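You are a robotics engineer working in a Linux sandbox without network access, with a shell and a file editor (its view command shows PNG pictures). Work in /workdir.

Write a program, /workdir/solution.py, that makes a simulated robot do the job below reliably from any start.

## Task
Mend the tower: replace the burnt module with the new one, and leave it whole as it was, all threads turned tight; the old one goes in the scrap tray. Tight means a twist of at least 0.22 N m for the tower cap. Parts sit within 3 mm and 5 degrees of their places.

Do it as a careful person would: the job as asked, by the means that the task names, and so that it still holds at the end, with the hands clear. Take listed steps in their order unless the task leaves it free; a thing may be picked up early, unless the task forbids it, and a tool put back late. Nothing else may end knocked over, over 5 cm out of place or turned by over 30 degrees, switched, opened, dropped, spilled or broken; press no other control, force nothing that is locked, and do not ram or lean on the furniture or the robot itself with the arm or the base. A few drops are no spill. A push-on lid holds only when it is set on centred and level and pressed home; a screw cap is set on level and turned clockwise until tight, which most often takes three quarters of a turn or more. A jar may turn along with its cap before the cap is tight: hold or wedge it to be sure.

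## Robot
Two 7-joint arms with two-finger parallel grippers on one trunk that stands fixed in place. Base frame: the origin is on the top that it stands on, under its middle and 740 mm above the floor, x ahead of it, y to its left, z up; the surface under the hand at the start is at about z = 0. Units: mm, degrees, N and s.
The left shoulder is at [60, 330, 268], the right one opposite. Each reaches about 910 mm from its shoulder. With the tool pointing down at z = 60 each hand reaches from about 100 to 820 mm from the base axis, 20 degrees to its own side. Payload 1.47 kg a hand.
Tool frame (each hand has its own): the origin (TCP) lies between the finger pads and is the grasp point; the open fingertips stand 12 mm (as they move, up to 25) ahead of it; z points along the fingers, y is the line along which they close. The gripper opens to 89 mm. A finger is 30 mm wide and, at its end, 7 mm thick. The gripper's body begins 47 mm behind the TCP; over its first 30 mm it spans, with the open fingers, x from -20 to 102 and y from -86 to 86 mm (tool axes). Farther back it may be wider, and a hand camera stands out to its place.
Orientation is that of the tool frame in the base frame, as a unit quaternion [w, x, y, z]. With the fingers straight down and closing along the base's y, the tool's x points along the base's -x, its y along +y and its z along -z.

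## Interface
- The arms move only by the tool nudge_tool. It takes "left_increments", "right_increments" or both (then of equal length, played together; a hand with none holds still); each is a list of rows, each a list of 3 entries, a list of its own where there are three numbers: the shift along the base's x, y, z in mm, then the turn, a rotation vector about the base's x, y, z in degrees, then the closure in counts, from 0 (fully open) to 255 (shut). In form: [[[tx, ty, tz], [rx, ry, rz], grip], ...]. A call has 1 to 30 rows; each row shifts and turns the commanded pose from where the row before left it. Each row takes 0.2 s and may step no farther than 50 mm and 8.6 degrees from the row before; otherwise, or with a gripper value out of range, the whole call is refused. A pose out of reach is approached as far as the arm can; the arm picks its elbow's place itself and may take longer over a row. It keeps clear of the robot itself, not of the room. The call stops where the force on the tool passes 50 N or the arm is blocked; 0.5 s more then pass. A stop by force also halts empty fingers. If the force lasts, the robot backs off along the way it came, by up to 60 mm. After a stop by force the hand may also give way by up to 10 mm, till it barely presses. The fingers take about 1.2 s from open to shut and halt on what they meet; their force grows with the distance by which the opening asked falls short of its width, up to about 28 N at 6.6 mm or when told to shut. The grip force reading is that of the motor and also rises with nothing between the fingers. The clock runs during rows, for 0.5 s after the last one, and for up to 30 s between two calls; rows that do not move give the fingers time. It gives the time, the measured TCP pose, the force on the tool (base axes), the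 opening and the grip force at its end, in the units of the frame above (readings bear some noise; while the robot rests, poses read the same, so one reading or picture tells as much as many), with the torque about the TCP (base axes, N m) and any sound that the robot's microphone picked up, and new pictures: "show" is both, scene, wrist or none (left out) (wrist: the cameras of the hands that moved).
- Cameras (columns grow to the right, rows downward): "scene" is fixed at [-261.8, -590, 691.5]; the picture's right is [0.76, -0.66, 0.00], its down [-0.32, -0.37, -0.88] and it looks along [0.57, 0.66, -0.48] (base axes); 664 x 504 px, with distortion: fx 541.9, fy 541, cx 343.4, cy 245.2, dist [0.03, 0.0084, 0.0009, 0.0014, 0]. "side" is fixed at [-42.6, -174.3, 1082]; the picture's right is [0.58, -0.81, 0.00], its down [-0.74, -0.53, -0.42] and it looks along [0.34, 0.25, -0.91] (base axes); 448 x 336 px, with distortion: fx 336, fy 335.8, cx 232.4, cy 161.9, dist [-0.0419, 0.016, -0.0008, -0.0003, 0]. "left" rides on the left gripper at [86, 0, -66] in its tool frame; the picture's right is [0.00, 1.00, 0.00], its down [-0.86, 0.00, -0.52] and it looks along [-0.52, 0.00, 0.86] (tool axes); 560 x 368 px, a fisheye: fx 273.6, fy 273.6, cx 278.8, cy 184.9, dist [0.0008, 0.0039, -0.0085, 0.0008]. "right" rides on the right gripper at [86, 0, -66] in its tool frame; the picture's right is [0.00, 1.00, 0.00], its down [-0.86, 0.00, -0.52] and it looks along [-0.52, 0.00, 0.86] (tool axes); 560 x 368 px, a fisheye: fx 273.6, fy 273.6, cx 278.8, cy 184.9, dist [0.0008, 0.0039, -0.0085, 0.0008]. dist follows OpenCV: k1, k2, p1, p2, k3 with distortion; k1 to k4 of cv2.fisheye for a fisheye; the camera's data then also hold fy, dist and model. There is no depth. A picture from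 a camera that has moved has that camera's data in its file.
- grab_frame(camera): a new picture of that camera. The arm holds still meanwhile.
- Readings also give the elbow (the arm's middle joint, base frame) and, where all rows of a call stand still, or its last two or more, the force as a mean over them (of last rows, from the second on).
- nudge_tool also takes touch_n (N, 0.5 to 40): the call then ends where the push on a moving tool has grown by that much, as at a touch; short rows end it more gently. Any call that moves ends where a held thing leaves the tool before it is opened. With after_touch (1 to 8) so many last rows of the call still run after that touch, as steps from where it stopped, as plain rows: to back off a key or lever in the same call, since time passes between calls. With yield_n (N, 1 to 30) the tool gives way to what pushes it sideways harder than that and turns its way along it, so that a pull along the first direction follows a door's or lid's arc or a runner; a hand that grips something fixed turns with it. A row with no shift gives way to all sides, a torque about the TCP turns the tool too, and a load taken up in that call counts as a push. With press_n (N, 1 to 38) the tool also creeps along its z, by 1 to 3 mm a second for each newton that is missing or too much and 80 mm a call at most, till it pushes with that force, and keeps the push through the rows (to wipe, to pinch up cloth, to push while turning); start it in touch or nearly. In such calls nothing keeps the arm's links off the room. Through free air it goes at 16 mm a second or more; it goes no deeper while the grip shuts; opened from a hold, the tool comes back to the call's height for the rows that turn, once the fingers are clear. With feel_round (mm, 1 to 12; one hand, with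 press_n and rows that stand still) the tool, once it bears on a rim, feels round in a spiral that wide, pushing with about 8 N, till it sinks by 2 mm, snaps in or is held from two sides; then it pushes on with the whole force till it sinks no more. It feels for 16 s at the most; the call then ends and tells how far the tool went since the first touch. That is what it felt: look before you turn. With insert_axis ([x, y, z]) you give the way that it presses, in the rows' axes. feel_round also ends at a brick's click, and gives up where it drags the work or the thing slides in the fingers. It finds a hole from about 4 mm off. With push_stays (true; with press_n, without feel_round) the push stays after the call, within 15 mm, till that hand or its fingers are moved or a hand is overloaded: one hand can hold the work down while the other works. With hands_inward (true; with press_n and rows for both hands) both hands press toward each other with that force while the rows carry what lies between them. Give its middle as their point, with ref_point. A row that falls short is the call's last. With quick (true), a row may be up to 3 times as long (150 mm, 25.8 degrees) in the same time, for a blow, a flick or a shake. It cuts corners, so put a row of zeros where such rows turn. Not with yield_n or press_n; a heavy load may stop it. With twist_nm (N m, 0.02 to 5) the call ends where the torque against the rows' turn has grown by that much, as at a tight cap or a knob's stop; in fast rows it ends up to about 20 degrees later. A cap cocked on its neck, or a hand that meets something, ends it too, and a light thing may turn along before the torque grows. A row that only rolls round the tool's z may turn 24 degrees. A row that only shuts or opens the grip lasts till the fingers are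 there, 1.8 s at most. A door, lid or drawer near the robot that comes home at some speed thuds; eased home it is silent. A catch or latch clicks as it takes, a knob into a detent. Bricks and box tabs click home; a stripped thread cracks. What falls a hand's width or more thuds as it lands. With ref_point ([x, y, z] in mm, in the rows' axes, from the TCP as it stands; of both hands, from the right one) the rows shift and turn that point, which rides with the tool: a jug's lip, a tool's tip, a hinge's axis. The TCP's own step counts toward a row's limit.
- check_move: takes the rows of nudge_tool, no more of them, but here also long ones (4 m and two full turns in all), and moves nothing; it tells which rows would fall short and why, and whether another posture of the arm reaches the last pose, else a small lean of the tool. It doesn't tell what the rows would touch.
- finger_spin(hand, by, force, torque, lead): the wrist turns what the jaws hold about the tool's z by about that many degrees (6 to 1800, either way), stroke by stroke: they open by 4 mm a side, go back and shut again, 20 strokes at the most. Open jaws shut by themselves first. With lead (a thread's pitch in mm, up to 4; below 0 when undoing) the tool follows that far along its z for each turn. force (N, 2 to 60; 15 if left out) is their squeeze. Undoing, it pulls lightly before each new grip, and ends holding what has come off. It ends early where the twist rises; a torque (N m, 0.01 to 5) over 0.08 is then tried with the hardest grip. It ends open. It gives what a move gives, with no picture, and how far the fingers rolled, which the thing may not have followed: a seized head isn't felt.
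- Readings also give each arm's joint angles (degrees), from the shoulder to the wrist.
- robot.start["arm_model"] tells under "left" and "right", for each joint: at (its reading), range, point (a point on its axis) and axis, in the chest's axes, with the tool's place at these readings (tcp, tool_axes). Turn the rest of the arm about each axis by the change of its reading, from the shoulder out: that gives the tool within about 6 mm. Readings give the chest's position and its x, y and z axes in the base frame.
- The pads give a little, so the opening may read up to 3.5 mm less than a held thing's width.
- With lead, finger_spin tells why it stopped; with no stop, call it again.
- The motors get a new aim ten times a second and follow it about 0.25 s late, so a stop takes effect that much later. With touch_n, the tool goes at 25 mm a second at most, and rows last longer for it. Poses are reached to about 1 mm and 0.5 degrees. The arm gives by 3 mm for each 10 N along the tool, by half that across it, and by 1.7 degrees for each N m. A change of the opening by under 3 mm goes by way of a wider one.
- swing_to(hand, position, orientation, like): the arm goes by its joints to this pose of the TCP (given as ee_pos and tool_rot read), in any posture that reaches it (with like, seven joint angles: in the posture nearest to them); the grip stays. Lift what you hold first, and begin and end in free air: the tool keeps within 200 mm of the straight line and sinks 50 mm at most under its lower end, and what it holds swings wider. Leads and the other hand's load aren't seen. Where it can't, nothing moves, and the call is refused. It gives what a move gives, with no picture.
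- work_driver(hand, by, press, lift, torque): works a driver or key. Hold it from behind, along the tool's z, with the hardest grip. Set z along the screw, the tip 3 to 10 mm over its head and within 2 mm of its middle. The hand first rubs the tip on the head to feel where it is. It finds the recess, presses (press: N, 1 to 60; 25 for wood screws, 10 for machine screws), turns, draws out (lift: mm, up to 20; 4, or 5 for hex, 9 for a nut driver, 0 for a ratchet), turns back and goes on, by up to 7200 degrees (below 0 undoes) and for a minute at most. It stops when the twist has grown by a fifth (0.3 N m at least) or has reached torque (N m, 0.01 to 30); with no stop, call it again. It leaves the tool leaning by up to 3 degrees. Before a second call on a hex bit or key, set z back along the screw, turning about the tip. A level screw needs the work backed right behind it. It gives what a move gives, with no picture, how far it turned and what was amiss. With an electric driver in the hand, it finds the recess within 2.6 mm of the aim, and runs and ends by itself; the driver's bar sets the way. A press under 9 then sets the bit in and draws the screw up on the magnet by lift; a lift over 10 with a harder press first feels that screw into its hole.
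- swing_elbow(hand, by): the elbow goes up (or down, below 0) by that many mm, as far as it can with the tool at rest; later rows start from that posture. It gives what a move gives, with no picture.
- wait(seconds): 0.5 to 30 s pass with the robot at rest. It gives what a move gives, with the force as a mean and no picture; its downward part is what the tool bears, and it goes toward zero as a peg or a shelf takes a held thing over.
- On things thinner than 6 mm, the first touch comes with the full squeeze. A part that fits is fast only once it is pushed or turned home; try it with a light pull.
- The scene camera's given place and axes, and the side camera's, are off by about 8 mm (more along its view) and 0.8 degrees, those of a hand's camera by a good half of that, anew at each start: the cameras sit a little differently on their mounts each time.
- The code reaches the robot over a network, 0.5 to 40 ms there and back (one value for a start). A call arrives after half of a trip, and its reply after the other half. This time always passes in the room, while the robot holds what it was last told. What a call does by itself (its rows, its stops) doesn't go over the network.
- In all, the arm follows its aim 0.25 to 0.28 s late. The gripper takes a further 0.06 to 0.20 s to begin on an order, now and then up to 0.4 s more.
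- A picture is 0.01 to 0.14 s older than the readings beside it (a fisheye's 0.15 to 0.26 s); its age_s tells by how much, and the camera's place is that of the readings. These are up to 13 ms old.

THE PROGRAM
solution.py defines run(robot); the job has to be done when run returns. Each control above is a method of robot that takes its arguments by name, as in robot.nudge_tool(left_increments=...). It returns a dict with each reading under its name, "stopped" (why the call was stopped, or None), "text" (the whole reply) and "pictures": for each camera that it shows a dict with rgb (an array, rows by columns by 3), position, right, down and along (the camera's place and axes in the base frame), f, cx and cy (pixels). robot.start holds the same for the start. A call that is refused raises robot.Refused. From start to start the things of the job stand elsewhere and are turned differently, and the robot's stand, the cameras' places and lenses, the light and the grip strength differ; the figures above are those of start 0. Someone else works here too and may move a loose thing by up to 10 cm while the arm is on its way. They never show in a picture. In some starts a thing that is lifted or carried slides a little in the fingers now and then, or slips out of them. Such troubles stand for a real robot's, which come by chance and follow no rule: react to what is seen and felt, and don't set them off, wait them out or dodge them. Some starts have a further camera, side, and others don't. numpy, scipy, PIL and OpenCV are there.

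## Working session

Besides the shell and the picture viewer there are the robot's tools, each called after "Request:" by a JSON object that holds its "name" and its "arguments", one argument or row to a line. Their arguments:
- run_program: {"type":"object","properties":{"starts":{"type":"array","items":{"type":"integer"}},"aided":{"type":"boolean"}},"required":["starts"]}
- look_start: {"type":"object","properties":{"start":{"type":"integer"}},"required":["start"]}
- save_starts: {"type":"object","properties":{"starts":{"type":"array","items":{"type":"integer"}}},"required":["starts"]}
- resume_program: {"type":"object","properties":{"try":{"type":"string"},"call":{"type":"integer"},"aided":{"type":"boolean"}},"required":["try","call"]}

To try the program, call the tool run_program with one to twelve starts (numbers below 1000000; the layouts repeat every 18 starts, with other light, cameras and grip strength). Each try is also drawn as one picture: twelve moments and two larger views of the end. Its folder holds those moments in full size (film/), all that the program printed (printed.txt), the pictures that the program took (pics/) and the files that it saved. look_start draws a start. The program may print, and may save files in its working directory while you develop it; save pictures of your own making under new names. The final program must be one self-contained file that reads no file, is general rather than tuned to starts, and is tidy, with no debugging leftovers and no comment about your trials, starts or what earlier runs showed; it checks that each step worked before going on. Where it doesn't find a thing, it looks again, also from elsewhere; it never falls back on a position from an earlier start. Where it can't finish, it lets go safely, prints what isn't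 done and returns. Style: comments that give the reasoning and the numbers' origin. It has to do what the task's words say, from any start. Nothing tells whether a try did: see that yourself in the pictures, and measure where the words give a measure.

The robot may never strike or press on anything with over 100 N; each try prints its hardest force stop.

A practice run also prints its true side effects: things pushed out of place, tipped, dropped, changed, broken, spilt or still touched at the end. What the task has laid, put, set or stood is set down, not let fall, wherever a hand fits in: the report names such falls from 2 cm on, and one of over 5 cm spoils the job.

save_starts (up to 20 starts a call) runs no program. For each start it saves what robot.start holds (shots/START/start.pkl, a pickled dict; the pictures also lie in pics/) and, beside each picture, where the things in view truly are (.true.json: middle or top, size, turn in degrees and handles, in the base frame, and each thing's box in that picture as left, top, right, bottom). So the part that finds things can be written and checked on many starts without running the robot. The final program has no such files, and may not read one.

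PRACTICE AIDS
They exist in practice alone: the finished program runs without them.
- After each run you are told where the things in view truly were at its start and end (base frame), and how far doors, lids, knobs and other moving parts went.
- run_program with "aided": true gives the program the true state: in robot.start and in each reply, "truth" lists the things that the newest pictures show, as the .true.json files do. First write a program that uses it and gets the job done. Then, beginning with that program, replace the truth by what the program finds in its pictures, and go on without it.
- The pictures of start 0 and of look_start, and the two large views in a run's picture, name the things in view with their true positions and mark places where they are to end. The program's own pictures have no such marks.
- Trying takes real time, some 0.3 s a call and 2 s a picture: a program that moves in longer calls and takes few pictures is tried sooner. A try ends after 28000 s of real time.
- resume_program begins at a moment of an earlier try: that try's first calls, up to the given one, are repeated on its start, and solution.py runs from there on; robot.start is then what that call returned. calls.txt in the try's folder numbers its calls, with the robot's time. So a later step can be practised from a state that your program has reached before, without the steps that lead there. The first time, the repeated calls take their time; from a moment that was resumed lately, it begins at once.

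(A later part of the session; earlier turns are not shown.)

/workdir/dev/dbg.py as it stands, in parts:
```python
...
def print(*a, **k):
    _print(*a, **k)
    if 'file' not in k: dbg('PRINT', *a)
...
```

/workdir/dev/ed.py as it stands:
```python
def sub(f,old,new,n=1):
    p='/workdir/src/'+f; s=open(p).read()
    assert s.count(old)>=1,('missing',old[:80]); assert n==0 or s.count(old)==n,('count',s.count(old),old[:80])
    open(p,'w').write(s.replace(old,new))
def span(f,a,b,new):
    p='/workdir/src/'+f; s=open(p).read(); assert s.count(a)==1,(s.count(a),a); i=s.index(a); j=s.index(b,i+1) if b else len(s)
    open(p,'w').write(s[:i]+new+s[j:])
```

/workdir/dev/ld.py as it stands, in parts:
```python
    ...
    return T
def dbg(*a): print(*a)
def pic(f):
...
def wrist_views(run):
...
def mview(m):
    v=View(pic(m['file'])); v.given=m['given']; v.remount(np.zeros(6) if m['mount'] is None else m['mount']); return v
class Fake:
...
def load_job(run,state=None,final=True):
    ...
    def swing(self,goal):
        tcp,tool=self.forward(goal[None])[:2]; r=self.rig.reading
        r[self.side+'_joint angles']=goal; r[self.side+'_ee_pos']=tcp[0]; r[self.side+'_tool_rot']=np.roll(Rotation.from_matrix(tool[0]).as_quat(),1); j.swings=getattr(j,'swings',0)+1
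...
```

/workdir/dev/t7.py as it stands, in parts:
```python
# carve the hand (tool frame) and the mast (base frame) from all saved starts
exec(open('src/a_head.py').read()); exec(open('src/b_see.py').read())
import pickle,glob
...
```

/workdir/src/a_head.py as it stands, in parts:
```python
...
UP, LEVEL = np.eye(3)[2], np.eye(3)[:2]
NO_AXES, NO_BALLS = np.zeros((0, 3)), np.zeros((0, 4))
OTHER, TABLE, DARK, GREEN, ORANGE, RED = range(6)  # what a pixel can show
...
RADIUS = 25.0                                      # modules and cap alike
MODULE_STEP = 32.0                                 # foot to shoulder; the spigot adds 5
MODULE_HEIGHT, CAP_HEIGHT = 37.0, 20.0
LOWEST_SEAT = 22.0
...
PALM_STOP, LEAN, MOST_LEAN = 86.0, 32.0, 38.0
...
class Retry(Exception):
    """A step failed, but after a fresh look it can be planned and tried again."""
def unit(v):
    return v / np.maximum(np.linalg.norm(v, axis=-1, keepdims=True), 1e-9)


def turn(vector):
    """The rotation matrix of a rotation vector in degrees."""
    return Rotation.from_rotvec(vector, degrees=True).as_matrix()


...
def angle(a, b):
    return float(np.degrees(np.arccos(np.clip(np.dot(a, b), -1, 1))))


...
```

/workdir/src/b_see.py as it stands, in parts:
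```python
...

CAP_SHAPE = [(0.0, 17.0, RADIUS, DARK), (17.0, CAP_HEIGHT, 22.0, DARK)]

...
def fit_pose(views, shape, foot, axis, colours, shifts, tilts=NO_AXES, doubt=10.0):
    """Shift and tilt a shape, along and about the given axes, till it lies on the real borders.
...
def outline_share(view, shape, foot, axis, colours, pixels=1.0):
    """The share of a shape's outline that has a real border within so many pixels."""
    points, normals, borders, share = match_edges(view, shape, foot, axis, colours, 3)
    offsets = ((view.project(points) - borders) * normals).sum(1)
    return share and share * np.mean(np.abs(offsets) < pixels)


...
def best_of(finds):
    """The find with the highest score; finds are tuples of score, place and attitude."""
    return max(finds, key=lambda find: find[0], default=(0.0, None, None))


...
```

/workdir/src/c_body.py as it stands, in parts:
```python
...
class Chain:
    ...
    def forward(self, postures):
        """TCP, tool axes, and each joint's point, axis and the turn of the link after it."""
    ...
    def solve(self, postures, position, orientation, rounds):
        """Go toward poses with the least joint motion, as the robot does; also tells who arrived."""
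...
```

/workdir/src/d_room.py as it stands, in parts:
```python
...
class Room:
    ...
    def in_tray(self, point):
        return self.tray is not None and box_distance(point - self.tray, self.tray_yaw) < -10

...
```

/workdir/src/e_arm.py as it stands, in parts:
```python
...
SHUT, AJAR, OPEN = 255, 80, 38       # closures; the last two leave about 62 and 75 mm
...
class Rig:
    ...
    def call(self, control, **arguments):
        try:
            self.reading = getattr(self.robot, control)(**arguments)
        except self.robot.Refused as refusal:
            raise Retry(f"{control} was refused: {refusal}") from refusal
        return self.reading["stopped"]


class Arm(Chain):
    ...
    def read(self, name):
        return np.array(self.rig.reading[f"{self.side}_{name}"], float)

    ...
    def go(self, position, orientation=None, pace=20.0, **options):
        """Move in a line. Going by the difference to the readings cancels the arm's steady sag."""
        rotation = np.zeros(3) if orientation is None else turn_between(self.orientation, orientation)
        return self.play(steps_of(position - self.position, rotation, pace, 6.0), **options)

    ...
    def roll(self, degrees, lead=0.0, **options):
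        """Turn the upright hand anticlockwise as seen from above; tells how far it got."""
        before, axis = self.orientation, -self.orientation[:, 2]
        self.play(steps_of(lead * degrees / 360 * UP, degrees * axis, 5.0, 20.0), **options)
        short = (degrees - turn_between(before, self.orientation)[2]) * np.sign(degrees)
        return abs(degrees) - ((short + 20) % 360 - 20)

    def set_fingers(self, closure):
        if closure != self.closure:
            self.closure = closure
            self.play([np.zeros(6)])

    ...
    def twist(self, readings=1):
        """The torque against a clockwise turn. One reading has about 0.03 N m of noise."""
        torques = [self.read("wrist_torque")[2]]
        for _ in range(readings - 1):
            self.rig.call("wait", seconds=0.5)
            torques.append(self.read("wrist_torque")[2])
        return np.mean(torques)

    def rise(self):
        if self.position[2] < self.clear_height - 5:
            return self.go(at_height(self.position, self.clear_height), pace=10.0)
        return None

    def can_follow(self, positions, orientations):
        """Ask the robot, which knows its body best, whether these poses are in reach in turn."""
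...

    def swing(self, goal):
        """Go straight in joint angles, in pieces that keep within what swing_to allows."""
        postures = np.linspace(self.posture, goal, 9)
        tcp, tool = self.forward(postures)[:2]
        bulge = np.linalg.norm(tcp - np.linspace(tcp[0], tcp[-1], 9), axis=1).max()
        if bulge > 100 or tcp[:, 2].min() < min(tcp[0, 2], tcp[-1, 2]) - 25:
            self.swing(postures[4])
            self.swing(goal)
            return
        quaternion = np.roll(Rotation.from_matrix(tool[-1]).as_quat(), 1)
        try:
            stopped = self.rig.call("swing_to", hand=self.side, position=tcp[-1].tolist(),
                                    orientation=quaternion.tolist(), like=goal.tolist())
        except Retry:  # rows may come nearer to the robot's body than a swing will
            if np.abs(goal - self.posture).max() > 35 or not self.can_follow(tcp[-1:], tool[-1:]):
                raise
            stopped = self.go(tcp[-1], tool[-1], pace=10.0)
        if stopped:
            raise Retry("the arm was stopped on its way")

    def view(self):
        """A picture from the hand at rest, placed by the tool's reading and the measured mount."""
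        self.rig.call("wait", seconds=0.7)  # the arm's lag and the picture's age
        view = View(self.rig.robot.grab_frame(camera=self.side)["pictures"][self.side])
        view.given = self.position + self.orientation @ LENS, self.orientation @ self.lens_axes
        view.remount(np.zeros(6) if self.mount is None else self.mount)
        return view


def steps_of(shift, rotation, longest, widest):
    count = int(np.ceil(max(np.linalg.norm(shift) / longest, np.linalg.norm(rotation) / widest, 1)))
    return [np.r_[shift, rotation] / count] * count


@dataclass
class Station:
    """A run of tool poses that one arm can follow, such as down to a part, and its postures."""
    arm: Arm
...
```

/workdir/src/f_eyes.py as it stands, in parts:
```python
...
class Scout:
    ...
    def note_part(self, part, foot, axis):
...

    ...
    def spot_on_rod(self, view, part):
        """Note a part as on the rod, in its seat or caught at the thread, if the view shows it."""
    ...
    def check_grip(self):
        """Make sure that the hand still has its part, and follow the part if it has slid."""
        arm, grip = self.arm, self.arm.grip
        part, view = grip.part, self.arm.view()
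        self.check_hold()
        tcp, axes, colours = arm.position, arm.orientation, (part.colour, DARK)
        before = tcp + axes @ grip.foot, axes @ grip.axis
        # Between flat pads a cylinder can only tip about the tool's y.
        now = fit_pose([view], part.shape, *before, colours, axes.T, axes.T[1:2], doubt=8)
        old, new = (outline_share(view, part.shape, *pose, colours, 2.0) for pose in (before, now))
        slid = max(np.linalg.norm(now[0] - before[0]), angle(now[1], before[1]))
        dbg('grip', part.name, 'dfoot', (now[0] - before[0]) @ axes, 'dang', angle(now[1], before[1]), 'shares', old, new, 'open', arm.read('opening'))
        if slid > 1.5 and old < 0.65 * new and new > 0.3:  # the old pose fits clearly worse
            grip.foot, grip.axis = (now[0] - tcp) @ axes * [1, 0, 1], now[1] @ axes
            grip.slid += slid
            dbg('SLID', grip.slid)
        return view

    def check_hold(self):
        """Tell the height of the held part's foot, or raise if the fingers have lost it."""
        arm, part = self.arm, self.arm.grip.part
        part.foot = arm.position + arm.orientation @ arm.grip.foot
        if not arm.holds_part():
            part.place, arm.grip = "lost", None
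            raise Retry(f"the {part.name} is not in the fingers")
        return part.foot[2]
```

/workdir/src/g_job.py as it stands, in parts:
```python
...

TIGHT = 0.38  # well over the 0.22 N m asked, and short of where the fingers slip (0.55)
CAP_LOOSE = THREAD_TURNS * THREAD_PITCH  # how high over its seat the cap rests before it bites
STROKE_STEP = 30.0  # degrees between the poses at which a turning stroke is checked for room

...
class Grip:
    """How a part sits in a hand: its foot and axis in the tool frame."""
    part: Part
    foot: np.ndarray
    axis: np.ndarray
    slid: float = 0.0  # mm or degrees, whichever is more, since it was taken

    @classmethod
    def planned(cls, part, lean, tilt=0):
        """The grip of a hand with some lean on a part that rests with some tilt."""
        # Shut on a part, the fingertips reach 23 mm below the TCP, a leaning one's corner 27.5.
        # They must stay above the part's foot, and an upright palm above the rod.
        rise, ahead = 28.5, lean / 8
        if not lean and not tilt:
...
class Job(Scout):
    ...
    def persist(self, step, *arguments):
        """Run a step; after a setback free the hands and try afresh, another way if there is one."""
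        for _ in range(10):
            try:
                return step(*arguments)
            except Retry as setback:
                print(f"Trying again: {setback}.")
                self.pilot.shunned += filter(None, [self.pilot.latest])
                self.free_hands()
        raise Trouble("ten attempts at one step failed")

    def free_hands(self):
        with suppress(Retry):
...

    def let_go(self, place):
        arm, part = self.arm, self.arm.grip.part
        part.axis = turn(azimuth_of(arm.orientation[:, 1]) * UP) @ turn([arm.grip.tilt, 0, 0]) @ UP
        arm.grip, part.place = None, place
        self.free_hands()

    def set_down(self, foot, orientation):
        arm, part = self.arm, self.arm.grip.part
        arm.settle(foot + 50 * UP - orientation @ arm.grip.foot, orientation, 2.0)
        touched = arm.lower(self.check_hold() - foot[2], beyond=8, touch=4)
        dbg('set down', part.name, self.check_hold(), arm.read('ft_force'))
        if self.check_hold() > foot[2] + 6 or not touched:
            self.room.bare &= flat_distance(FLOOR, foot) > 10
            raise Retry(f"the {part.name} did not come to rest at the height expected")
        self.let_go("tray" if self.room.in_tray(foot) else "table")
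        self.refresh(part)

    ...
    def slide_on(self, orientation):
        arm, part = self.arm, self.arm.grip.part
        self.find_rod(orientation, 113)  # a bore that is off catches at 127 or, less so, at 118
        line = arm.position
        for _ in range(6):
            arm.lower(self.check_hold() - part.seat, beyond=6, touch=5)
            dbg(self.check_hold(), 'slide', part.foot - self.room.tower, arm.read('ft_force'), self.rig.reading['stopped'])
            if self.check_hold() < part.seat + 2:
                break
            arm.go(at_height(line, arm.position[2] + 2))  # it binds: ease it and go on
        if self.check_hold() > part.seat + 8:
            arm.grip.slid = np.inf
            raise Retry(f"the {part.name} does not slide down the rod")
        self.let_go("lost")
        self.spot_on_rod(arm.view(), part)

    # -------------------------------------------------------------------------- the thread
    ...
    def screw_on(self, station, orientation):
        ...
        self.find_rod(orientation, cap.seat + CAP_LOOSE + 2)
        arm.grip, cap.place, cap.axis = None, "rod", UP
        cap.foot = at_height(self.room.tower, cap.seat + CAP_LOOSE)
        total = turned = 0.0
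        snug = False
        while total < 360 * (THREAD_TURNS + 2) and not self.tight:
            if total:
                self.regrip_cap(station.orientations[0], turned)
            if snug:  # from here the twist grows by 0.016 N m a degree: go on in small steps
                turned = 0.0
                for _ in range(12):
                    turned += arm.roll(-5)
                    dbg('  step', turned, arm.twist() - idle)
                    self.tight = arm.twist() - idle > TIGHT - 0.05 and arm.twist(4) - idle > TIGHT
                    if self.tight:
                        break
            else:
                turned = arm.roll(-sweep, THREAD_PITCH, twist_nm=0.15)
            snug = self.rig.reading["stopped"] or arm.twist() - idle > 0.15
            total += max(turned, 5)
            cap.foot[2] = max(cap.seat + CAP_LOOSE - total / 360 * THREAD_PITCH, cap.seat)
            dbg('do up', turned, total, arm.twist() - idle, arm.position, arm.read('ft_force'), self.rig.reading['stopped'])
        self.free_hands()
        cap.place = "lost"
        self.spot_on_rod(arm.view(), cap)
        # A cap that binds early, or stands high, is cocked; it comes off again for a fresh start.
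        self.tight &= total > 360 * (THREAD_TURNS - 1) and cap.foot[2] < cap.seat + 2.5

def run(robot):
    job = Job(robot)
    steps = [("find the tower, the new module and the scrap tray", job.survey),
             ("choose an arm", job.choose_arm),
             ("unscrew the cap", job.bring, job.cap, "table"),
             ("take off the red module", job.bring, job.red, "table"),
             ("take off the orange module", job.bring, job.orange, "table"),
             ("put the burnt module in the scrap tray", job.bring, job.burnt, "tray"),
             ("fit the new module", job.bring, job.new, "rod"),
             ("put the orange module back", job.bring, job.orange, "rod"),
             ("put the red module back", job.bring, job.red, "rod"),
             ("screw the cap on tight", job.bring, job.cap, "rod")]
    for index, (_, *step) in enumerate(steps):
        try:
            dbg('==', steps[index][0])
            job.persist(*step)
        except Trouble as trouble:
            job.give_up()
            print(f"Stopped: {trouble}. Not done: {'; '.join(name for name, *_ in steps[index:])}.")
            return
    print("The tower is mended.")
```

```bash
cd /workdir; cat > /tmp/e.py <<'EOF'
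exec(open('/workdir/dev/ed.py').read())
span('e_arm.py','    def swing(self, goal):','    def view(','''    def swing(self, goal):
        """Go straight in joint angles, in pieces that keep within what swing_to allows."""
        postures = np.linspace(self.posture, goal, 9)
        tcp = self.forward(postures)[0]
        bulge = np.linalg.norm(tcp - np.linspace(tcp[0], tcp[-1], 9), axis=1).max()
        if bulge > 100 or tcp[:, 2].min() < min(tcp[0, 2], tcp[-1, 2]) - 25:
            self.swing(postures[4])
            self.swing(goal)
        elif not self.try_swing(goal):
            count = 2 + int(np.abs(goal - self.posture).max() / 20)
            for posture in np.linspace(self.posture, goal, count)[1:]:
                if not self.try_swing(posture):
                    self.steer(posture)

    def try_swing(self, goal):
        (tcp,), (tool,) = self.forward(goal[None])[:2]
        quaternion = np.roll(Rotation.from_matrix(tool).as_quat(), 1)
        try:
            stopped = self.rig.call("swing_to", hand=self.side, position=tcp.tolist(),
                                    orientation=quaternion.tolist(), like=goal.tolist())
        except Retry:
            return False
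        if stopped:
            raise Retry("the arm was stopped on its way")
        return True

    def steer(self, goal):
        """Make a short swing by rows, provided that they take the elbow much the same way."""
        tcp, tool = self.forward(goal[None])[:2]
        outcome = self.solve(self.posture[None], tcp, tool, 10)[0]
        elbows = self.forward(np.vstack([goal, outcome]))[2][:, 3]
        if np.linalg.norm(elbows[0] - elbows[1]) > 40 or not self.can_follow(tcp, tool):
            raise Retry("the robot refused the way")
        if self.go(tcp[0], tool[0], pace=15.0):
            raise Retry("the arm was stopped on its way")

''')
span('f_eyes.py','        tcp, axes, colours = arm.position','    def check_hold','''        tcp, axes, colours = arm.position, arm.orientation, (part.colour, DARK)
        part.axis = axes @ grip.axis
        # Between flat pads a part can slide down, and tip about the tool's y. What seems to be
        # a shift along the line of sight or across the pads is the error of the camera's mount.
        ways = np.array([unit(part.centre - view.position), axes[:, 1], UP])

        def fit(drop, *freedom):
            pose = fit_pose([view], part.shape, part.foot - drop * UP, part.axis, colours, *freedom)
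            return outline_share(view, part.shape, *pose, colours), *pose

        still = fit(0, ways[:2], NO_AXES, 3)
        moved = best_of([fit(drop, ways, ways[1:2], 6) for drop in range(0, 36, 7)])
        slid = moved[0] > max(1.5 * still[0], 0.25)
        share, foot, axis = moved if slid else still
        shift = np.linalg.solve(ways.T, foot - part.foot)
        dbg('grip', part.name, 'shift', shift, 'tip', angle(axis, part.axis), 'shares', still[0], moved[0], 'open', arm.read('opening'), 'SLID' * slid)
        if slid:
            grip.foot, grip.axis = (part.foot + shift[2] * UP - tcp) @ axes, axis @ axes
            grip.slid += abs(shift[2]) / 2 + angle(axis, part.axis)
        elif share > 0.5:
            arm.mount[:3] -= 0.4 * (foot - part.foot) @ view.axes
        return view

''')
sub('g_job.py','# mm or degrees, whichever is more, since it was taken','# since it was taken: degrees tipped and half the mm slid')
sub('g_job.py','''        self.let_go("lost")
        self.spot_on_rod(arm.view(), part)
''','''        self.leave_on_rod(part)

    def leave_on_rod(self, part):
        """Let go and see how high the part sits, before the hand moves and its errors change."""
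        self.arm.set_fingers(OPEN)
        self.arm.grip, part.place = None, "lost"
        self.spot_on_rod(self.arm.view(), part)
        self.arm.rise()
''')
sub('g_job.py','''        self.free_hands()
        cap.place = "lost"
        self.spot_on_rod(arm.view(), cap)
''','''        self.leave_on_rod(cap)
''')
span('g_job.py','    def let_go(','    def set_down','')
sub('g_job.py','''        self.let_go("tray" if self.room.in_tray(foot) else "table")
''','''        self.note_part(part, part.foot, turn(arm.grip.tilt * orientation[:, 1]) @ UP)
        arm.grip = None
        self.free_hands()
''')
span('g_job.py','            if snug:  # from here','            else:\n                turned = arm.roll(-sweep','''            if snug:
                turned = self.tighten(idle)
''')
sub('g_job.py','''

def run(robot):''','''
    def tighten(self, idle):
        """Turn the snug cap on in small steps till it is tight; tells how far the hand turned.

        The twist grows by 0.016 N m a degree. A clamped hand trembles, so single readings fall
        short; but none can be higher than what the thread resists with. Two high ones are proof.
        """
        turned, twists = 0.0, [0.0, 0.0]
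        while turned < 55 and len(twists) < 15 and sorted(twists)[-2] < TIGHT:
            turned += self.arm.roll(-5)
            twists.append(self.arm.twist() - idle)
        dbg('twists', np.array(twists[2:]))
        self.tight = sorted(twists)[-2] > TIGHT_ENOUGH
        return turned


def run(robot):''')
sub('g_job.py','''TIGHT = 0.38  # well over the 0.22 N m asked, and short of where the fingers slip (0.55)
''','''TIGHT = 0.38         # well over the 0.22 N m asked, and short of where the fingers slip (0.55)
TIGHT_ENOUGH = 0.30  # for fingers that slip sooner: the 0.22 and the readings' noise
''')
sub('g_job.py','''        for _ in range(10):
            try:''','''        for _ in range(15):
            try:''')
sub('g_job.py','ten attempts','fifteen attempts')
sub('b_see.py','CAP_SHAPE = [(0.0, 17.0, RADIUS, DARK), (17.0, CAP_HEIGHT, 22.0, DARK)]','CAP_SHAPE = [(0.0, 17.5, RADIUS - 0.6, DARK), (17.5, CAP_HEIGHT, 21.5, DARK)]  # ribbed, bevelled')
sub('a_head.py','37.0, 20.0','37.0, 21.0')
EOF
python3 /tmp/e.py; cat > dev/t12.py <<'EOF'
# replay check_grip on in-hand pictures
exec(open('dev/ld.py').read())
for run in sys.argv[1:]:
    j=load_job(run); W=wrist_views(run); mounts={}; n=0
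    for c,m in W.items():
        if not m['grip']: continue
        n+=1
        if n>24: break
        arm=j.arm=j.arms[m['side']=='right']; part=[p for p in j.parts if p.name==m['grip'][0]][0]
        arm.mount=mounts.setdefault(m['side'],m['mount'].copy()); g=Grip(part,*m['grip'][1:3]); arm.grip=Grip.planned(part,LEAN if g.lean>15 else 0)
        j.rig.reading={m['side']+'_ee_pos':m['tcp'],m['side']+'_tool_rot':np.roll(Rotation.from_matrix(m['R']).as_quat(),1),m['side']+'_opening':49}
        arm.view=lambda: mview(dict(m,mount=arm.mount)); print(c,m['side'][0],end=' '); t=time.time(); j.check_grip()
    print(time.time()-t)
EOF
sed -i 's/^def dbg(\*a): print(\*a)/def dbg(*a): print(*[round(float(x),2) if isinstance(x,(float,np.floating)) else x for x in a])/' dev/ld.py; sed -i "s/'SLID' \* slid/'SLID' * bool(slid)/" src/f_eyes.py; python3 dev/t12.py runs/015_start7 runs/015_start13 | sed 's/ open 49.0//; s/grip //; s/ module//'
```

```text
105 r cap shift [-0.34 -0.2  -2.03] tip 2.23 shares 0.09 0.35 SLID
110 r cap shift [-0.83 -0.36 -2.03] tip 3.09 shares 0.31 0.64 SLID
125 r red shift [-0.81 -0.26  0.  ] tip 0.0 shares 0.38 0.55 
131 r red shift [-0.77 -0.1  -0.  ] tip 0.0 shares 0.5 0.62 
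153 r orange shift [-1.46 -0.34  0.  ] tip 0.0 shares 0.61 0.63 
158 r orange shift [-1.05 -0.16  0.  ] tip 0.0 shares 0.7 0.69 
192 l burnt shift [ 2.06 -0.13 -1.57] tip 2.07 shares 0.12 0.53 SLID
198 l burnt shift [ 1.84 -0.32 -1.69] tip 1.95 shares 0.12 0.51 SLID
220 l new shift [ 1.68 -0.28 -0.99] tip 1.3 shares 0.16 0.56 SLID
225 l new shift [ 2.11 -0.2  -0.92] tip 1.5 shares 0.19 0.63 SLID
250 l orange shift [ 1.5  -0.24 -0.65] tip 1.32 shares 0.23 0.55 SLID
255 l orange shift [ 0.82 -0.24 -0.73] tip 0.65 shares 0.21 0.67 SLID
278 l red shift [ 1.86 -0.09 -1.6 ] tip 1.92 shares 0.15 0.62 SLID
283 l red shift [ 1.2  -0.07 -1.55] tip 1.51 shares 0.18 0.63 SLID
310 r cap shift [ 0.94 -0.06 -0.81] tip 2.75 shares 0.39 0.62 SLID
317 r cap shift [ 2.79 -0.02 -0.  ] tip 0.0 shares 0.37 0.46 
0.2704050540924072
223 l cap shift [-2.41  0.14 -3.09] tip 3.29 shares 0.24 0.59 SLID
229 l cap shift [-2.25  0.12 -2.98] tip 3.49 shares 0.3 0.7 SLID
248 l red shift [-2.89  0.07 -0.  ] tip 0.0 shares 0.55 0.6 
254 l red shift [-1.51 -0.07 -0.  ] tip 0.0 shares 0.58 0.67 
273 l orange shift [ 1.86 -0.02 -0.  ] tip 0.0 shares 0.51 0.68 
286 l orange shift [ 1.14  0.06 -0.  ] tip 0.0 shares 0.6 0.75 
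338 r burnt shift [ 1.02 -0.04 -0.69] tip 1.24 shares 0.11 0.46 SLID
346 r burnt shift [ 1.06 -0.07 -0.68] tip 1.27 shares 0.14 0.56 SLID
350 r burnt shift [ 1.83  0.02 -0.69] tip 1.31 shares 0.17 0.49 SLID
352 r burnt shift [ 1.81  0.03 -0.7 ] tip 1.35 shares 0.17 0.48 SLID
355 r burnt shift [ 1.79  0.02 -0.69] tip 1.32 shares 0.17 0.48 SLID
358 r burnt shift [ 1.79  0.03 -0.7 ] tip 1.32 shares 0.16 0.48 SLID
361 r burnt shift [ 1.79  0.03 -0.7 ] tip 1.33 shares 0.16 0.48 SLID
372 r burnt shift [ 1.25 -0.17 -0.59] tip 1.46 shares 0.14 0.53 SLID
397 r new shift [-0.02  0.01 -1.18] tip 0.6 shares 0.19 0.44 SLID
403 r new shift [ 0.18  0.01 -1.08] tip 0.9 shares 0.16 0.7 SLID
434 r orange shift [  0.82  -0.19 -25.98] tip 1.12 shares 0.05 0.75 SLID
442 r orange shift [  0.43  -0.28 -26.24] tip 0.6 shares 0.03 0.71 SLID
464 r orange shift [  0.24  -0.13 -25.54] tip 0.74 shares 0.05 0.69 SLID
469 r orange shift [  0.57  -0.16 -25.37] tip 1.32 shares 0.08 0.75 SLID
474 r orange shift [  0.44  -0.12 -25.35] tip 1.09 shares 0.1 0.77 SLID
478 r orange shift [  0.28  -0.01 -25.52] tip 0.53 shares 0.08 0.81 SLID
483 r orange shift [  0.21  -0.06 -25.51] tip 0.38 shares 0.09 0.83 SLID
487 r orange shift [  0.06  -0.09 -25.49] tip 0.35 shares 0.07 0.78 SLID
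0.2945888042449951
```

```bash
cd /workdir && ls && cat build.sh && wc -l src/*.py && cat src/a_head.py src/b_see.py
```

```text
__pycache__
build.sh
dev
dump.py
mont.py
pics
runs
shots
solution.py
src
src_v1
start0
v
#!/bin/bash
# build.sh dev [extra] | final
cd /workdir
if [ "$1" = dev ]; then cat src/*.py dev/dbg.py $2 > solution.py
else cat src/*.py | grep -v "dbg(" > solution.py; fi
python3 -m py_compile solution.py && wc -l solution.py
   93 src/a_head.py
  364 src/b_see.py
  105 src/c_body.py
  104 src/d_room.py
  380 src/e_arm.py
  259 src/f_eyes.py
  432 src/g_job.py
 1737 total
"""Mend the signal tower: swap its burnt module for the new one.

The tower is a foot screwed to the table, a rod, three modules that slide on the rod (from
below: green, orange, red) and a cap on the rod's thread. The burnt module is the green one,
so everything comes off, waits on the table and goes back on in the leaflet's order.

Units are mm, degrees, N and N m, in the base frame. The file has four layers: seeing
(pictures to poses), the room (what is in the way), the arms (postures and moves), the job.
"""
from contextlib import suppress
from dataclasses import dataclass

import cv2
import numpy as np
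from scipy import ndimage
from scipy.optimize import least_squares
from scipy.sparse.csgraph import dijkstra
from scipy.spatial.transform import Rotation

UP, LEVEL = np.eye(3)[2], np.eye(3)[:2]
NO_AXES, NO_BALLS = np.zeros((0, 3)), np.zeros((0, 4))
OTHER, TABLE, DARK, GREEN, ORANGE, RED = range(6)  # what a pixel can show

# Sizes of the parts, as measured in close pictures and by touch.
RADIUS = 25.0                                      # modules and cap alike
MODULE_STEP = 32.0                                 # foot to shoulder; the spigot adds 5
MODULE_HEIGHT, CAP_HEIGHT = 37.0, 21.0
LOWEST_SEAT = 22.0
ROD_TOP = 132.0
PLATE_RADIUS, PLATE_HEIGHT = 64.0, 6.0             # to the corners of the 90 mm foot plate
TRAY_SIZE, TRAY_FLOOR = np.array([140.0, 110.0, 30.0]), 4.0
THREAD_PITCH, THREAD_TURNS = 1.0, 4.0

# An upright hand's palm meets the rod's tip with the TCP at z = 86. To hold the lowest module
# the hand leans by 32 degrees, camera down: the rod then passes beside the gripper's body.
# Beyond 38 degrees the camera would come too near the table.
PALM_STOP, LEAN, MOST_LEAN = 86.0, 32.0, 38.0

# The map of the table top covers all that the arms can reach.
CELL = 5.0
FLOOR = np.stack(np.meshgrid(np.arange(-500, 1000, CELL), np.arange(-1000, 1000, CELL), [0.0],
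                             indexing="ij"), -1)[:, :, 0]


class Trouble(Exception):
    """A step failed in a way that the job cannot go on from."""


class Retry(Exception):
    """A step failed, but after a fresh look it can be planned and tried again."""


def unit(v):
    return v / np.maximum(np.linalg.norm(v, axis=-1, keepdims=True), 1e-9)


def turn(vector):
    """The rotation matrix of a rotation vector in degrees."""
    return Rotation.from_rotvec(vector, degrees=True).as_matrix()


def turn_between(start, end):
    """The rotation vector, in degrees and base axes, that takes one orientation to another."""
    return Rotation.from_matrix(end @ np.swapaxes(start, -1, -2)).as_rotvec(degrees=True)


def angle(a, b):
    return float(np.degrees(np.arccos(np.clip(np.dot(a, b), -1, 1))))


def frame(axis):
    """Some orientation whose z is the given axis."""
    x = unit(np.cross([0, 1, 0] if abs(axis[1]) < 0.9 else [1, 0, 0], axis))
    return np.column_stack([x, np.cross(axis, x), axis])


def at_height(point, z):
    return np.array([point[0], point[1], z], float)


def flat_distance(a, b):
    return np.linalg.norm(np.asarray(a)[..., :2] - np.asarray(b)[..., :2], axis=-1)


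def toward(azimuth):
    a = np.radians(azimuth)
    return np.stack([np.cos(a), np.sin(a), np.zeros_like(a)], -1)


def azimuth_of(v):
    return float(np.degrees(np.arctan2(v[1], v[0])))


# ------------------------------------------------------------------------------ seeing

def label_pixels(rgb):
    """Sort a picture's pixels by colour, whatever the camera's cast and exposure."""
    smooth = cv2.GaussianBlur(rgb, (0, 0), 0.7)
    high, low = smooth.max(2), smooth.min(2)
    # The robot, the wall and the paper are white, so the pale pixels tell the cast.
    pale = smooth[(low > 0.8 * high) & (high > 130) & (high < 250)]
    if len(pale) > 300:
        white = np.median(pale, 0)
        smooth = smooth * (white.mean() / white)
    hue, sat, value = cv2.split(cv2.cvtColor(smooth, cv2.COLOR_RGB2HSV))
    labels = np.full(hue.shape, OTHER, np.uint8)
    blue = (hue > 195) & (hue < 224) & (sat > 0.18)
    light = np.median(value[blue]) if blue.sum() > 1000 else 140.0  # the table tells the exposure
    labels[value < 0.95 * light] = DARK
    labels[blue & (value * sat > 0.13 * light)] = TABLE
    vivid = value * sat > 0.13 * light
    labels[vivid & (hue > 95) & (hue < 172) & (sat > 0.3)] = GREEN
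    labels[vivid & (hue > 18) & (hue < 50) & (sat > 0.4)] = ORANGE
    labels[vivid & ((hue > 335) | (hue < 13)) & (sat > 0.38)] = RED
    return labels


class View:
    """One picture with its camera: from points to pixels and back."""

    def __init__(self, picture):
        self.rgb = np.asarray(picture["rgb"], np.float32)
        self.labels = label_pixels(self.rgb)
        self.focal = np.array([picture["f"], picture.get("fy", picture["f"])], float)
        self.middle = np.array([picture["cx"], picture["cy"]], float)
        self.fisheye = picture.get("model") == "fisheye"
        self.dist = np.asarray(picture.get("dist", np.zeros(5)), float)
        axes = np.column_stack([picture["right"], picture["down"], picture["along"]])
        self.given = np.array(picture["position"], float), Rotation.from_matrix(axes).as_matrix()
        self.position, self.axes = self.given

    def remount(self, mount):
        """Correct the given pose by a shift and a turn in the camera's own axes."""
        position, axes = self.given
        self.position, self.axes = position + axes @ mount[:3], axes @ turn(mount[3:])

    def project(self, points):
        """Pixels of points; those behind the camera or far out of view land at -1e4."""
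        x, y, z = np.moveaxis((points - self.position) @ self.axes, -1, 0)
        off_axis = np.hypot(x, y) + 1e-9
        k = self.dist
        if self.fisheye:
            theta = np.arctan2(off_axis, z)
            t = theta * theta
            scale = theta * (1 + t * (k[0] + t * (k[1] + t * (k[2] + t * k[3])))) / off_axis
            u, v, valid = x * scale, y * scale, theta < 1.04  # the lens's dark rim begins at 60 deg
        else:
            valid = z > 0.8 * off_axis
            x, y = x / np.maximum(z, 1.0), y / np.maximum(z, 1.0)
            t = x * x + y * y
            scale = 1 + t * (k[0] + t * (k[1] + t * k[4]))
            u = x * scale + 2 * k[2] * x * y + k[3] * (t + 2 * x * x)
            v = y * scale + k[2] * (t + 2 * y * y) + 2 * k[3] * x * y
        return np.where(valid[..., None], np.stack([u, v], -1) * self.focal + self.middle, -1e4)

    def rays(self, pixels):
        """Unit directions through pixels."""
        plain = ((np.asarray(pixels, float) - self.middle) / self.focal).reshape(-1, 1, 2)
        undistort = cv2.fisheye.undistortPoints if self.fisheye else cv2.undistortPoints
        plain = undistort(plain, np.eye(3), self.dist)[:, 0]
        return unit(np.column_stack([plain, np.ones(len(plain))])) @ self.axes.T

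    def on_level(self, pixels, z):
        """Where the rays through pixels reach a height; NaN for those that do not go down."""
        rays = self.rays(pixels)
        fall = np.where(rays[:, 2] < -0.05, rays[:, 2], np.nan)
        return self.position + rays * ((z - self.position[2]) / fall)[:, None]

    def read(self, image, pixels, outside):
        """The values of a picture-sized array at pixels."""
        u, v = np.moveaxis(np.rint(pixels).astype(int), -1, 0)
        inside = (u >= 0) & (v >= 0) & (u < image.shape[1]) & (v < image.shape[0])
        return np.where(inside, image[v * inside, u * inside], outside)

    def labels_at(self, points):
        return self.read(self.labels, self.project(points), OTHER)

    def shows(self, points):
        return self.read(np.ones(self.labels.shape, bool), self.project(points), False)

    def scale_at(self, point):
        """Pixels per mm at a point."""
        return self.focal[0] / np.linalg.norm(point - self.position)

    def blobs(self, label, least):
        """The pixel lists of the patches of one colour."""
        mask = cv2.morphologyEx(np.uint8(self.labels == label), cv2.MORPH_CLOSE, np.ones((3, 3)))
        count, index, stats, _ = cv2.connectedComponentsWithStats(mask)
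        return [np.argwhere(index == i)[:, ::-1] for i in range(1, count) if stats[i, 4] >= least]


# A shape is a stack of cylinders on one axis: (from height, to height, radius, colour).
def module_shape(colour):
    return [(0.0, 6.0, RADIUS, DARK), (6.0, MODULE_STEP, RADIUS, colour),
            (MODULE_STEP, MODULE_HEIGHT, 17.5, DARK)]


CAP_SHAPE = [(0.0, 17.5, RADIUS - 0.6, DARK), (17.5, CAP_HEIGHT, 21.5, DARK)]  # ribbed, bevelled


@dataclass(eq=False)
class Part:
    """A module or the cap, and where it was last known to be."""
    name: str
    colour: int
    seat: float                # height of its foot in the finished tower
    place: str = "lost"        # or "rod", "table", "tray", "hand"
    foot: np.ndarray = None    # the middle of its underside
    axis: np.ndarray = None    # from there toward its top

    @property
    def shape(self):
        return CAP_SHAPE if self.colour == DARK else module_shape(self.colour)

    @property
    def height(self):
        return self.shape[-1][1]

    @property
    def centre(self):
        return self.foot + self.axis * self.height / 2

    @property
    def tilt(self):
        """0 if it stands upright, 90 if it lies on its side, 180 if it is upside down."""
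        return 90 * round(angle(self.axis, UP) / 90)

    @property
    def top(self):
        return self.centre[2] + (RADIUS if self.tilt == 90 else self.height / 2)

    def rest(self, tilt):
        """How high its foot is over what it rests on."""
        return {0: 0.0, 90: RADIUS, 180: self.height}[tilt]


def stack_shape(parts):
    """The shape of parts in their seats, from the table up."""
    return [(low + part.seat, high + part.seat, radius, colour)
            for part in parts for low, high, radius, colour in part.shape]


def cast(shape, foot, axis, origin, rays):
    """The colour that each ray meets first on a shape, OTHER where it misses."""
    basis = frame(axis)
    o, d = (origin - foot) @ basis, rays @ basis
    rise = np.where(np.abs(d[:, 2]) < 1e-9, 1e-9, d[:, 2])
    a, b = (d[:, :2] ** 2).sum(1) + 1e-12, d[:, :2] @ o[:2]
    nearest, colours = np.full(len(rays), np.inf), np.full(len(rays), OTHER)
    for low, high, radius, colour in shape:
        square = b * b - a * (o[:2] @ o[:2] - radius ** 2)
        root = np.sqrt(np.maximum(square, 0))
        ends = (low - o[2]) / rise, (high - o[2]) / rise
        enter = np.maximum((-b - root) / a, np.minimum(*ends))
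        leave = np.minimum((-b + root) / a, np.maximum(*ends))
        hit = (square > 0) & (enter < leave) & (enter > 0) & (enter < nearest)
        nearest[hit], colours[hit] = enter[hit], colour
    return colours


def outline(view, shape, foot, axis, colours):
    """Where the wanted colours of a shape end in a view: points, outward normals, colours."""
    basis = frame(axis)
    eye = (view.position - foot) @ basis
    ring = toward(np.arange(0, 360, 6.0))
    points, tangents = [], []
    for low, high, radius, _ in shape:
        for z in (low, high):
            points.append(radius * ring + z * UP)
            tangents.append(np.cross(UP, ring))
        if np.hypot(*eye[:2]) > radius:
            grazing = np.degrees(np.arccos(radius / np.hypot(*eye[:2])))
            heights = np.arange(low + 1, high, 2.0)[:, None] * UP
            for side in (-grazing, grazing):
                points.append(radius * toward(azimuth_of(eye) + side) + heights)
                tangents.append(np.tile(UP, (len(heights), 1)))
    points, tangents = foot + np.vstack(points) @ basis.T, np.vstack(tangents) @ basis.T
    # A point lies on a border if rays 0.12 mm to either side of it meet different colours.
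    across = 0.12 * unit(np.cross(tangents, points - view.position))
    one, other = (cast(shape, foot, axis, view.position, points + s - view.position)
                  for s in (across, -across))
    colour = np.maximum(one, other)
    outward = np.where((one > other)[:, None], -across, across)
    keep = (one != other) & np.isin(colour, colours) & view.shows(points)
    points, pixels = points[keep], view.project(points[keep])
    along = unit(view.project(points + 0.1 * tangents[keep]) - pixels)
    normals = along[:, ::-1] * [1, -1]
    sign = np.sign(((view.project(points + outward[keep]) - pixels) * normals).sum(1))
    return points, normals * sign[:, None], colour[keep]


def match_edges(view, shape, foot, axis, colours, reach):
    """Pair outline points with the real borders within reach pixels of them.

    Gives the points, their normals, the borders' pixels and the share of points paired.
    """
    points, normals, colour = outline(view, shape, foot, axis, colours)
    if not len(points):
        return points, normals, normals, 0.0
    pixels, rows = view.project(points), np.arange(len(points))
    steps = np.arange(-reach - 3, reach + 4)
    inside = view.read(view.labels, pixels[:, None] + steps[:, None] * normals[:, None], OTHER)
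    inside = (inside == colour[:, None]).astype(float)
    drop = ndimage.correlate1d(inside, [0.5, 1, 1, -1, -1, -0.5], axis=1, mode="nearest")
    best = np.argmax(drop - 0.8 * np.abs(steps) / reach, axis=1)
    border = pixels + (steps[best] - 0.5)[:, None] * normals
    # Labels bleed by a pixel or so. The true border is where the colour is half changed,
    # which the area under the blend from the inner to the outer colour tells.
    for _ in range(3):
        line = np.float32(border[:, None] + np.linspace(-2, 2, 9)[:, None] * normals[:, None])
        profile = cv2.remap(view.rgb, line[..., 0], line[..., 1], cv2.INTER_LINEAR)
        contrast = profile[:, 0] - profile[:, -1]
        blend = np.einsum("nsc,nc->ns", profile - profile[:, -1:], contrast)
        blend = np.clip(blend / ((contrast ** 2).sum(1, keepdims=True) + 1), 0, 1)
        border = border + (0.5 * blend.sum(1) - 2.25)[:, None] * normals
    keep = (drop[rows, best] >= 2) & (np.linalg.norm(contrast, axis=1) > 15)
    return points[keep], normals[keep], border[keep], keep.mean()


def soften(errors, scale):
    """Residuals whose squares grow only slowly beyond scale, so that stray edges count little."""
    return np.sign(errors) * scale * np.sqrt(np.log1p((errors / scale) ** 2))


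def edge_errors(view, match, reach, points=None):
    """How many pixels the paired outline points, maybe moved since, lie off their borders."""
    seen, normals, borders, _ = match
    offsets = view.project(seen if points is None else points) - borders
    return soften((offsets * normals).sum(1), max(reach / 5, 0.5))


def fit_pose(views, shape, foot, axis, colours, shifts, tilts=NO_AXES, doubt=10.0):
    """Shift and tilt a shape, along and about the given axes, till it lies on the real borders.

    doubt is how many mm the guess may be off. Gives the foot and the axis.
    """
    freedom = len(shifts)
    for distance in (doubt, doubt / 2, doubt / 4, 1, 1):
        centre = foot + axis * shape[-1][1] / 2
        reaches = [max(3, int(distance * view.scale_at(centre))) for view in views]
        matches = [match_edges(v, shape, foot, axis, colours, r) for v, r in zip(views, reaches)]

        def moved(points, x):
            return centre + x[:freedom] @ shifts + (points - centre) @ turn(x[freedom:] @ tilts).T

        def errors(x):  # the last term holds still what the pictures do not tell
            return np.concatenate([edge_errors(v, m, r, moved(m[0], x))
                                   for v, m, r in zip(views, matches, reaches)] + [0.3 * x])

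        best = least_squares(errors, np.zeros(freedom + len(tilts)), max_nfev=15).x
        foot, axis = moved(foot, best), turn(best[freedom:] @ tilts) @ axis
    return foot, axis


def outline_share(view, shape, foot, axis, colours, pixels=1.0):
    """The share of a shape's outline that has a real border within so many pixels."""
    points, normals, borders, share = match_edges(view, shape, foot, axis, colours, 3)
    offsets = ((view.project(points) - borders) * normals).sum(1)
    return share and share * np.mean(np.abs(offsets) < pixels)


def fit_mount(views, shape, foot, axis, colours):
    """Find together how a hand's camera sits on its mount and where a shape stands.

    The mount's error turns with the hand and the shape does not, so views from several sides
    tell the two apart. The weak pull toward zero matches the stated 4 mm and 0.4 degrees.
    """
    mount = np.zeros(6)
    for reach in (20, 12, 7, 4, 3, 3):
        matches = [match_edges(view, shape, foot, axis, colours, reach) for view in views]

        def errors(x):
            for view in views:
                view.remount(x[:6])
            return np.concatenate([edge_errors(v, m, reach, m[0] + x[6:] @ LEVEL)
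                                   for v, m in zip(views, matches)] + [x[:3] / 4, x[3:6] / 0.4])

        best = least_squares(errors, np.r_[mount, 0, 0], max_nfev=20).x
        errors(best)
        mount, foot = best[:6], foot + best[6:] @ LEVEL
    return mount, foot, np.mean([match[3] for match in matches])


def likeness(view, shape, foot, axis, colour):
    """How well, 0 to 1, the picture round a shape's band of one colour agrees with the shape."""
    bands = [band for band in shape if band[3] == colour]
    centre = foot + axis * (bands[0][0] + bands[-1][1]) / 2
    disc = np.mgrid[-36:37:2, -36:37:2].reshape(2, -1).T
    points = centre + disc[np.hypot(*disc.T) < 36] @ frame(unit(centre - view.position)).T[:2]
    expected, seen = cast(shape, foot, axis, view.position, points - view.position), view.labels_at(points)
    right = np.sum((expected == colour) & (seen == colour))
    wrong = np.sum((expected != colour) & (seen == colour) | (expected != OTHER) & (seen == TABLE))
    veiled = np.sum((expected == colour) & (seen != colour))  # by glare, soot or a mirrored thing
    paper = np.sum((expected == OTHER) & (seen == OTHER))     # white all round means a drawing
    return right / max(right + wrong + veiled / 4 + paper / 2, 1)


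def table_around(view, point, radius):
    """The share of bare table on a ring. It tells real things from the leaflet's drawings."""
    ring = at_height(point, 0) + radius * toward(np.arange(0, 360, 10.0))
    return np.mean(view.labels_at(ring) == TABLE)


def patches(view, colour, z):
    """Where patches of a colour, and of about a part's size, would be at a height."""
    for blob in view.blobs(colour, 12):
        point = view.on_level([blob.mean(0)], z)[0]
        if np.all(np.abs(point) < 1000) and 120 < len(blob) / view.scale_at(point) ** 2 < 3500:
            yield point


def best_of(finds):
    """The find with the highest score; finds are tuples of score, place and attitude."""
    return max(finds, key=lambda find: find[0], default=(0.0, None, None))


def fit_resting(views, part, point, axis):
    """Score, foot and axis of a part that rests about over a point, with about that axis."""
    height = RADIUS if abs(axis[2]) < 0.5 else part.height / 2
    foot = point + height * UP - axis * part.height / 2
    foot, axis = fit_pose(views, part.shape, foot, axis, (part.colour, DARK), LEVEL,
                          UP[None] if height == RADIUS else NO_AXES)
    return np.mean([likeness(v, part.shape, foot, axis, part.colour) for v in views]), foot, axis


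def spot_tower(view, shape):
    """The best score, from 0 to 1, and place for the whole tower in a view."""
    colours, found = (GREEN, ORANGE, RED), []
    for point in patches(view, ORANGE, 73):
        # The patch lies on the near side, about 19 mm short of the axis.
        foot = at_height(point, 0) + 19 * unit(at_height(point - view.position, 0))
        if table_around(view, foot, PLATE_RADIUS + 15) > 0.25:
            foot = fit_pose([view], shape, foot, UP, colours, LEVEL)[0]
            score = np.median([likeness(view, shape, foot, UP, colour) for colour in colours])
            found.append((score, foot, UP))
    return best_of(found)


def spot_tray(view):
    """The best score, middle and turn for the tray: 1 is red all over, below 0 is table.

    A cell lies under the tray if both the floor and the rim's height there look red. What
    hides the tray is neither red nor table, and so does not count.
    """
    low, high = (view.labels_at(FLOOR + z * UP) for z in (2, TRAY_SIZE[2] - 2))
    evidence = np.float32((low == RED) & (high == RED)) - ((low == TABLE) | (high == TABLE))
    cells, yaws = np.moveaxis(np.mgrid[-20:21, -20:21], 0, -1) * CELL, np.arange(0, 180, 6.0)
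    boxes = [np.clip(0.5 - box_distance(cells, yaw) / CELL, 0, 1) for yaw in yaws]
    scores = np.array([cv2.filter2D(evidence, -1, box / box.sum()) for box in boxes])
    best = np.unravel_index(np.argmax(scores), scores.shape)
    return scores[best], FLOOR[best[1:]], yaws[best[0]]


def box_distance(offsets, yaw):
    """Level distance from the tray's outline, below zero inside it."""
    beyond = np.abs(offsets[..., :2] @ turn(yaw * UP)[:2, :2]) - TRAY_SIZE[:2] / 2
    return np.linalg.norm(np.maximum(beyond, 0), axis=-1) + np.minimum(beyond.max(-1), 0)
```

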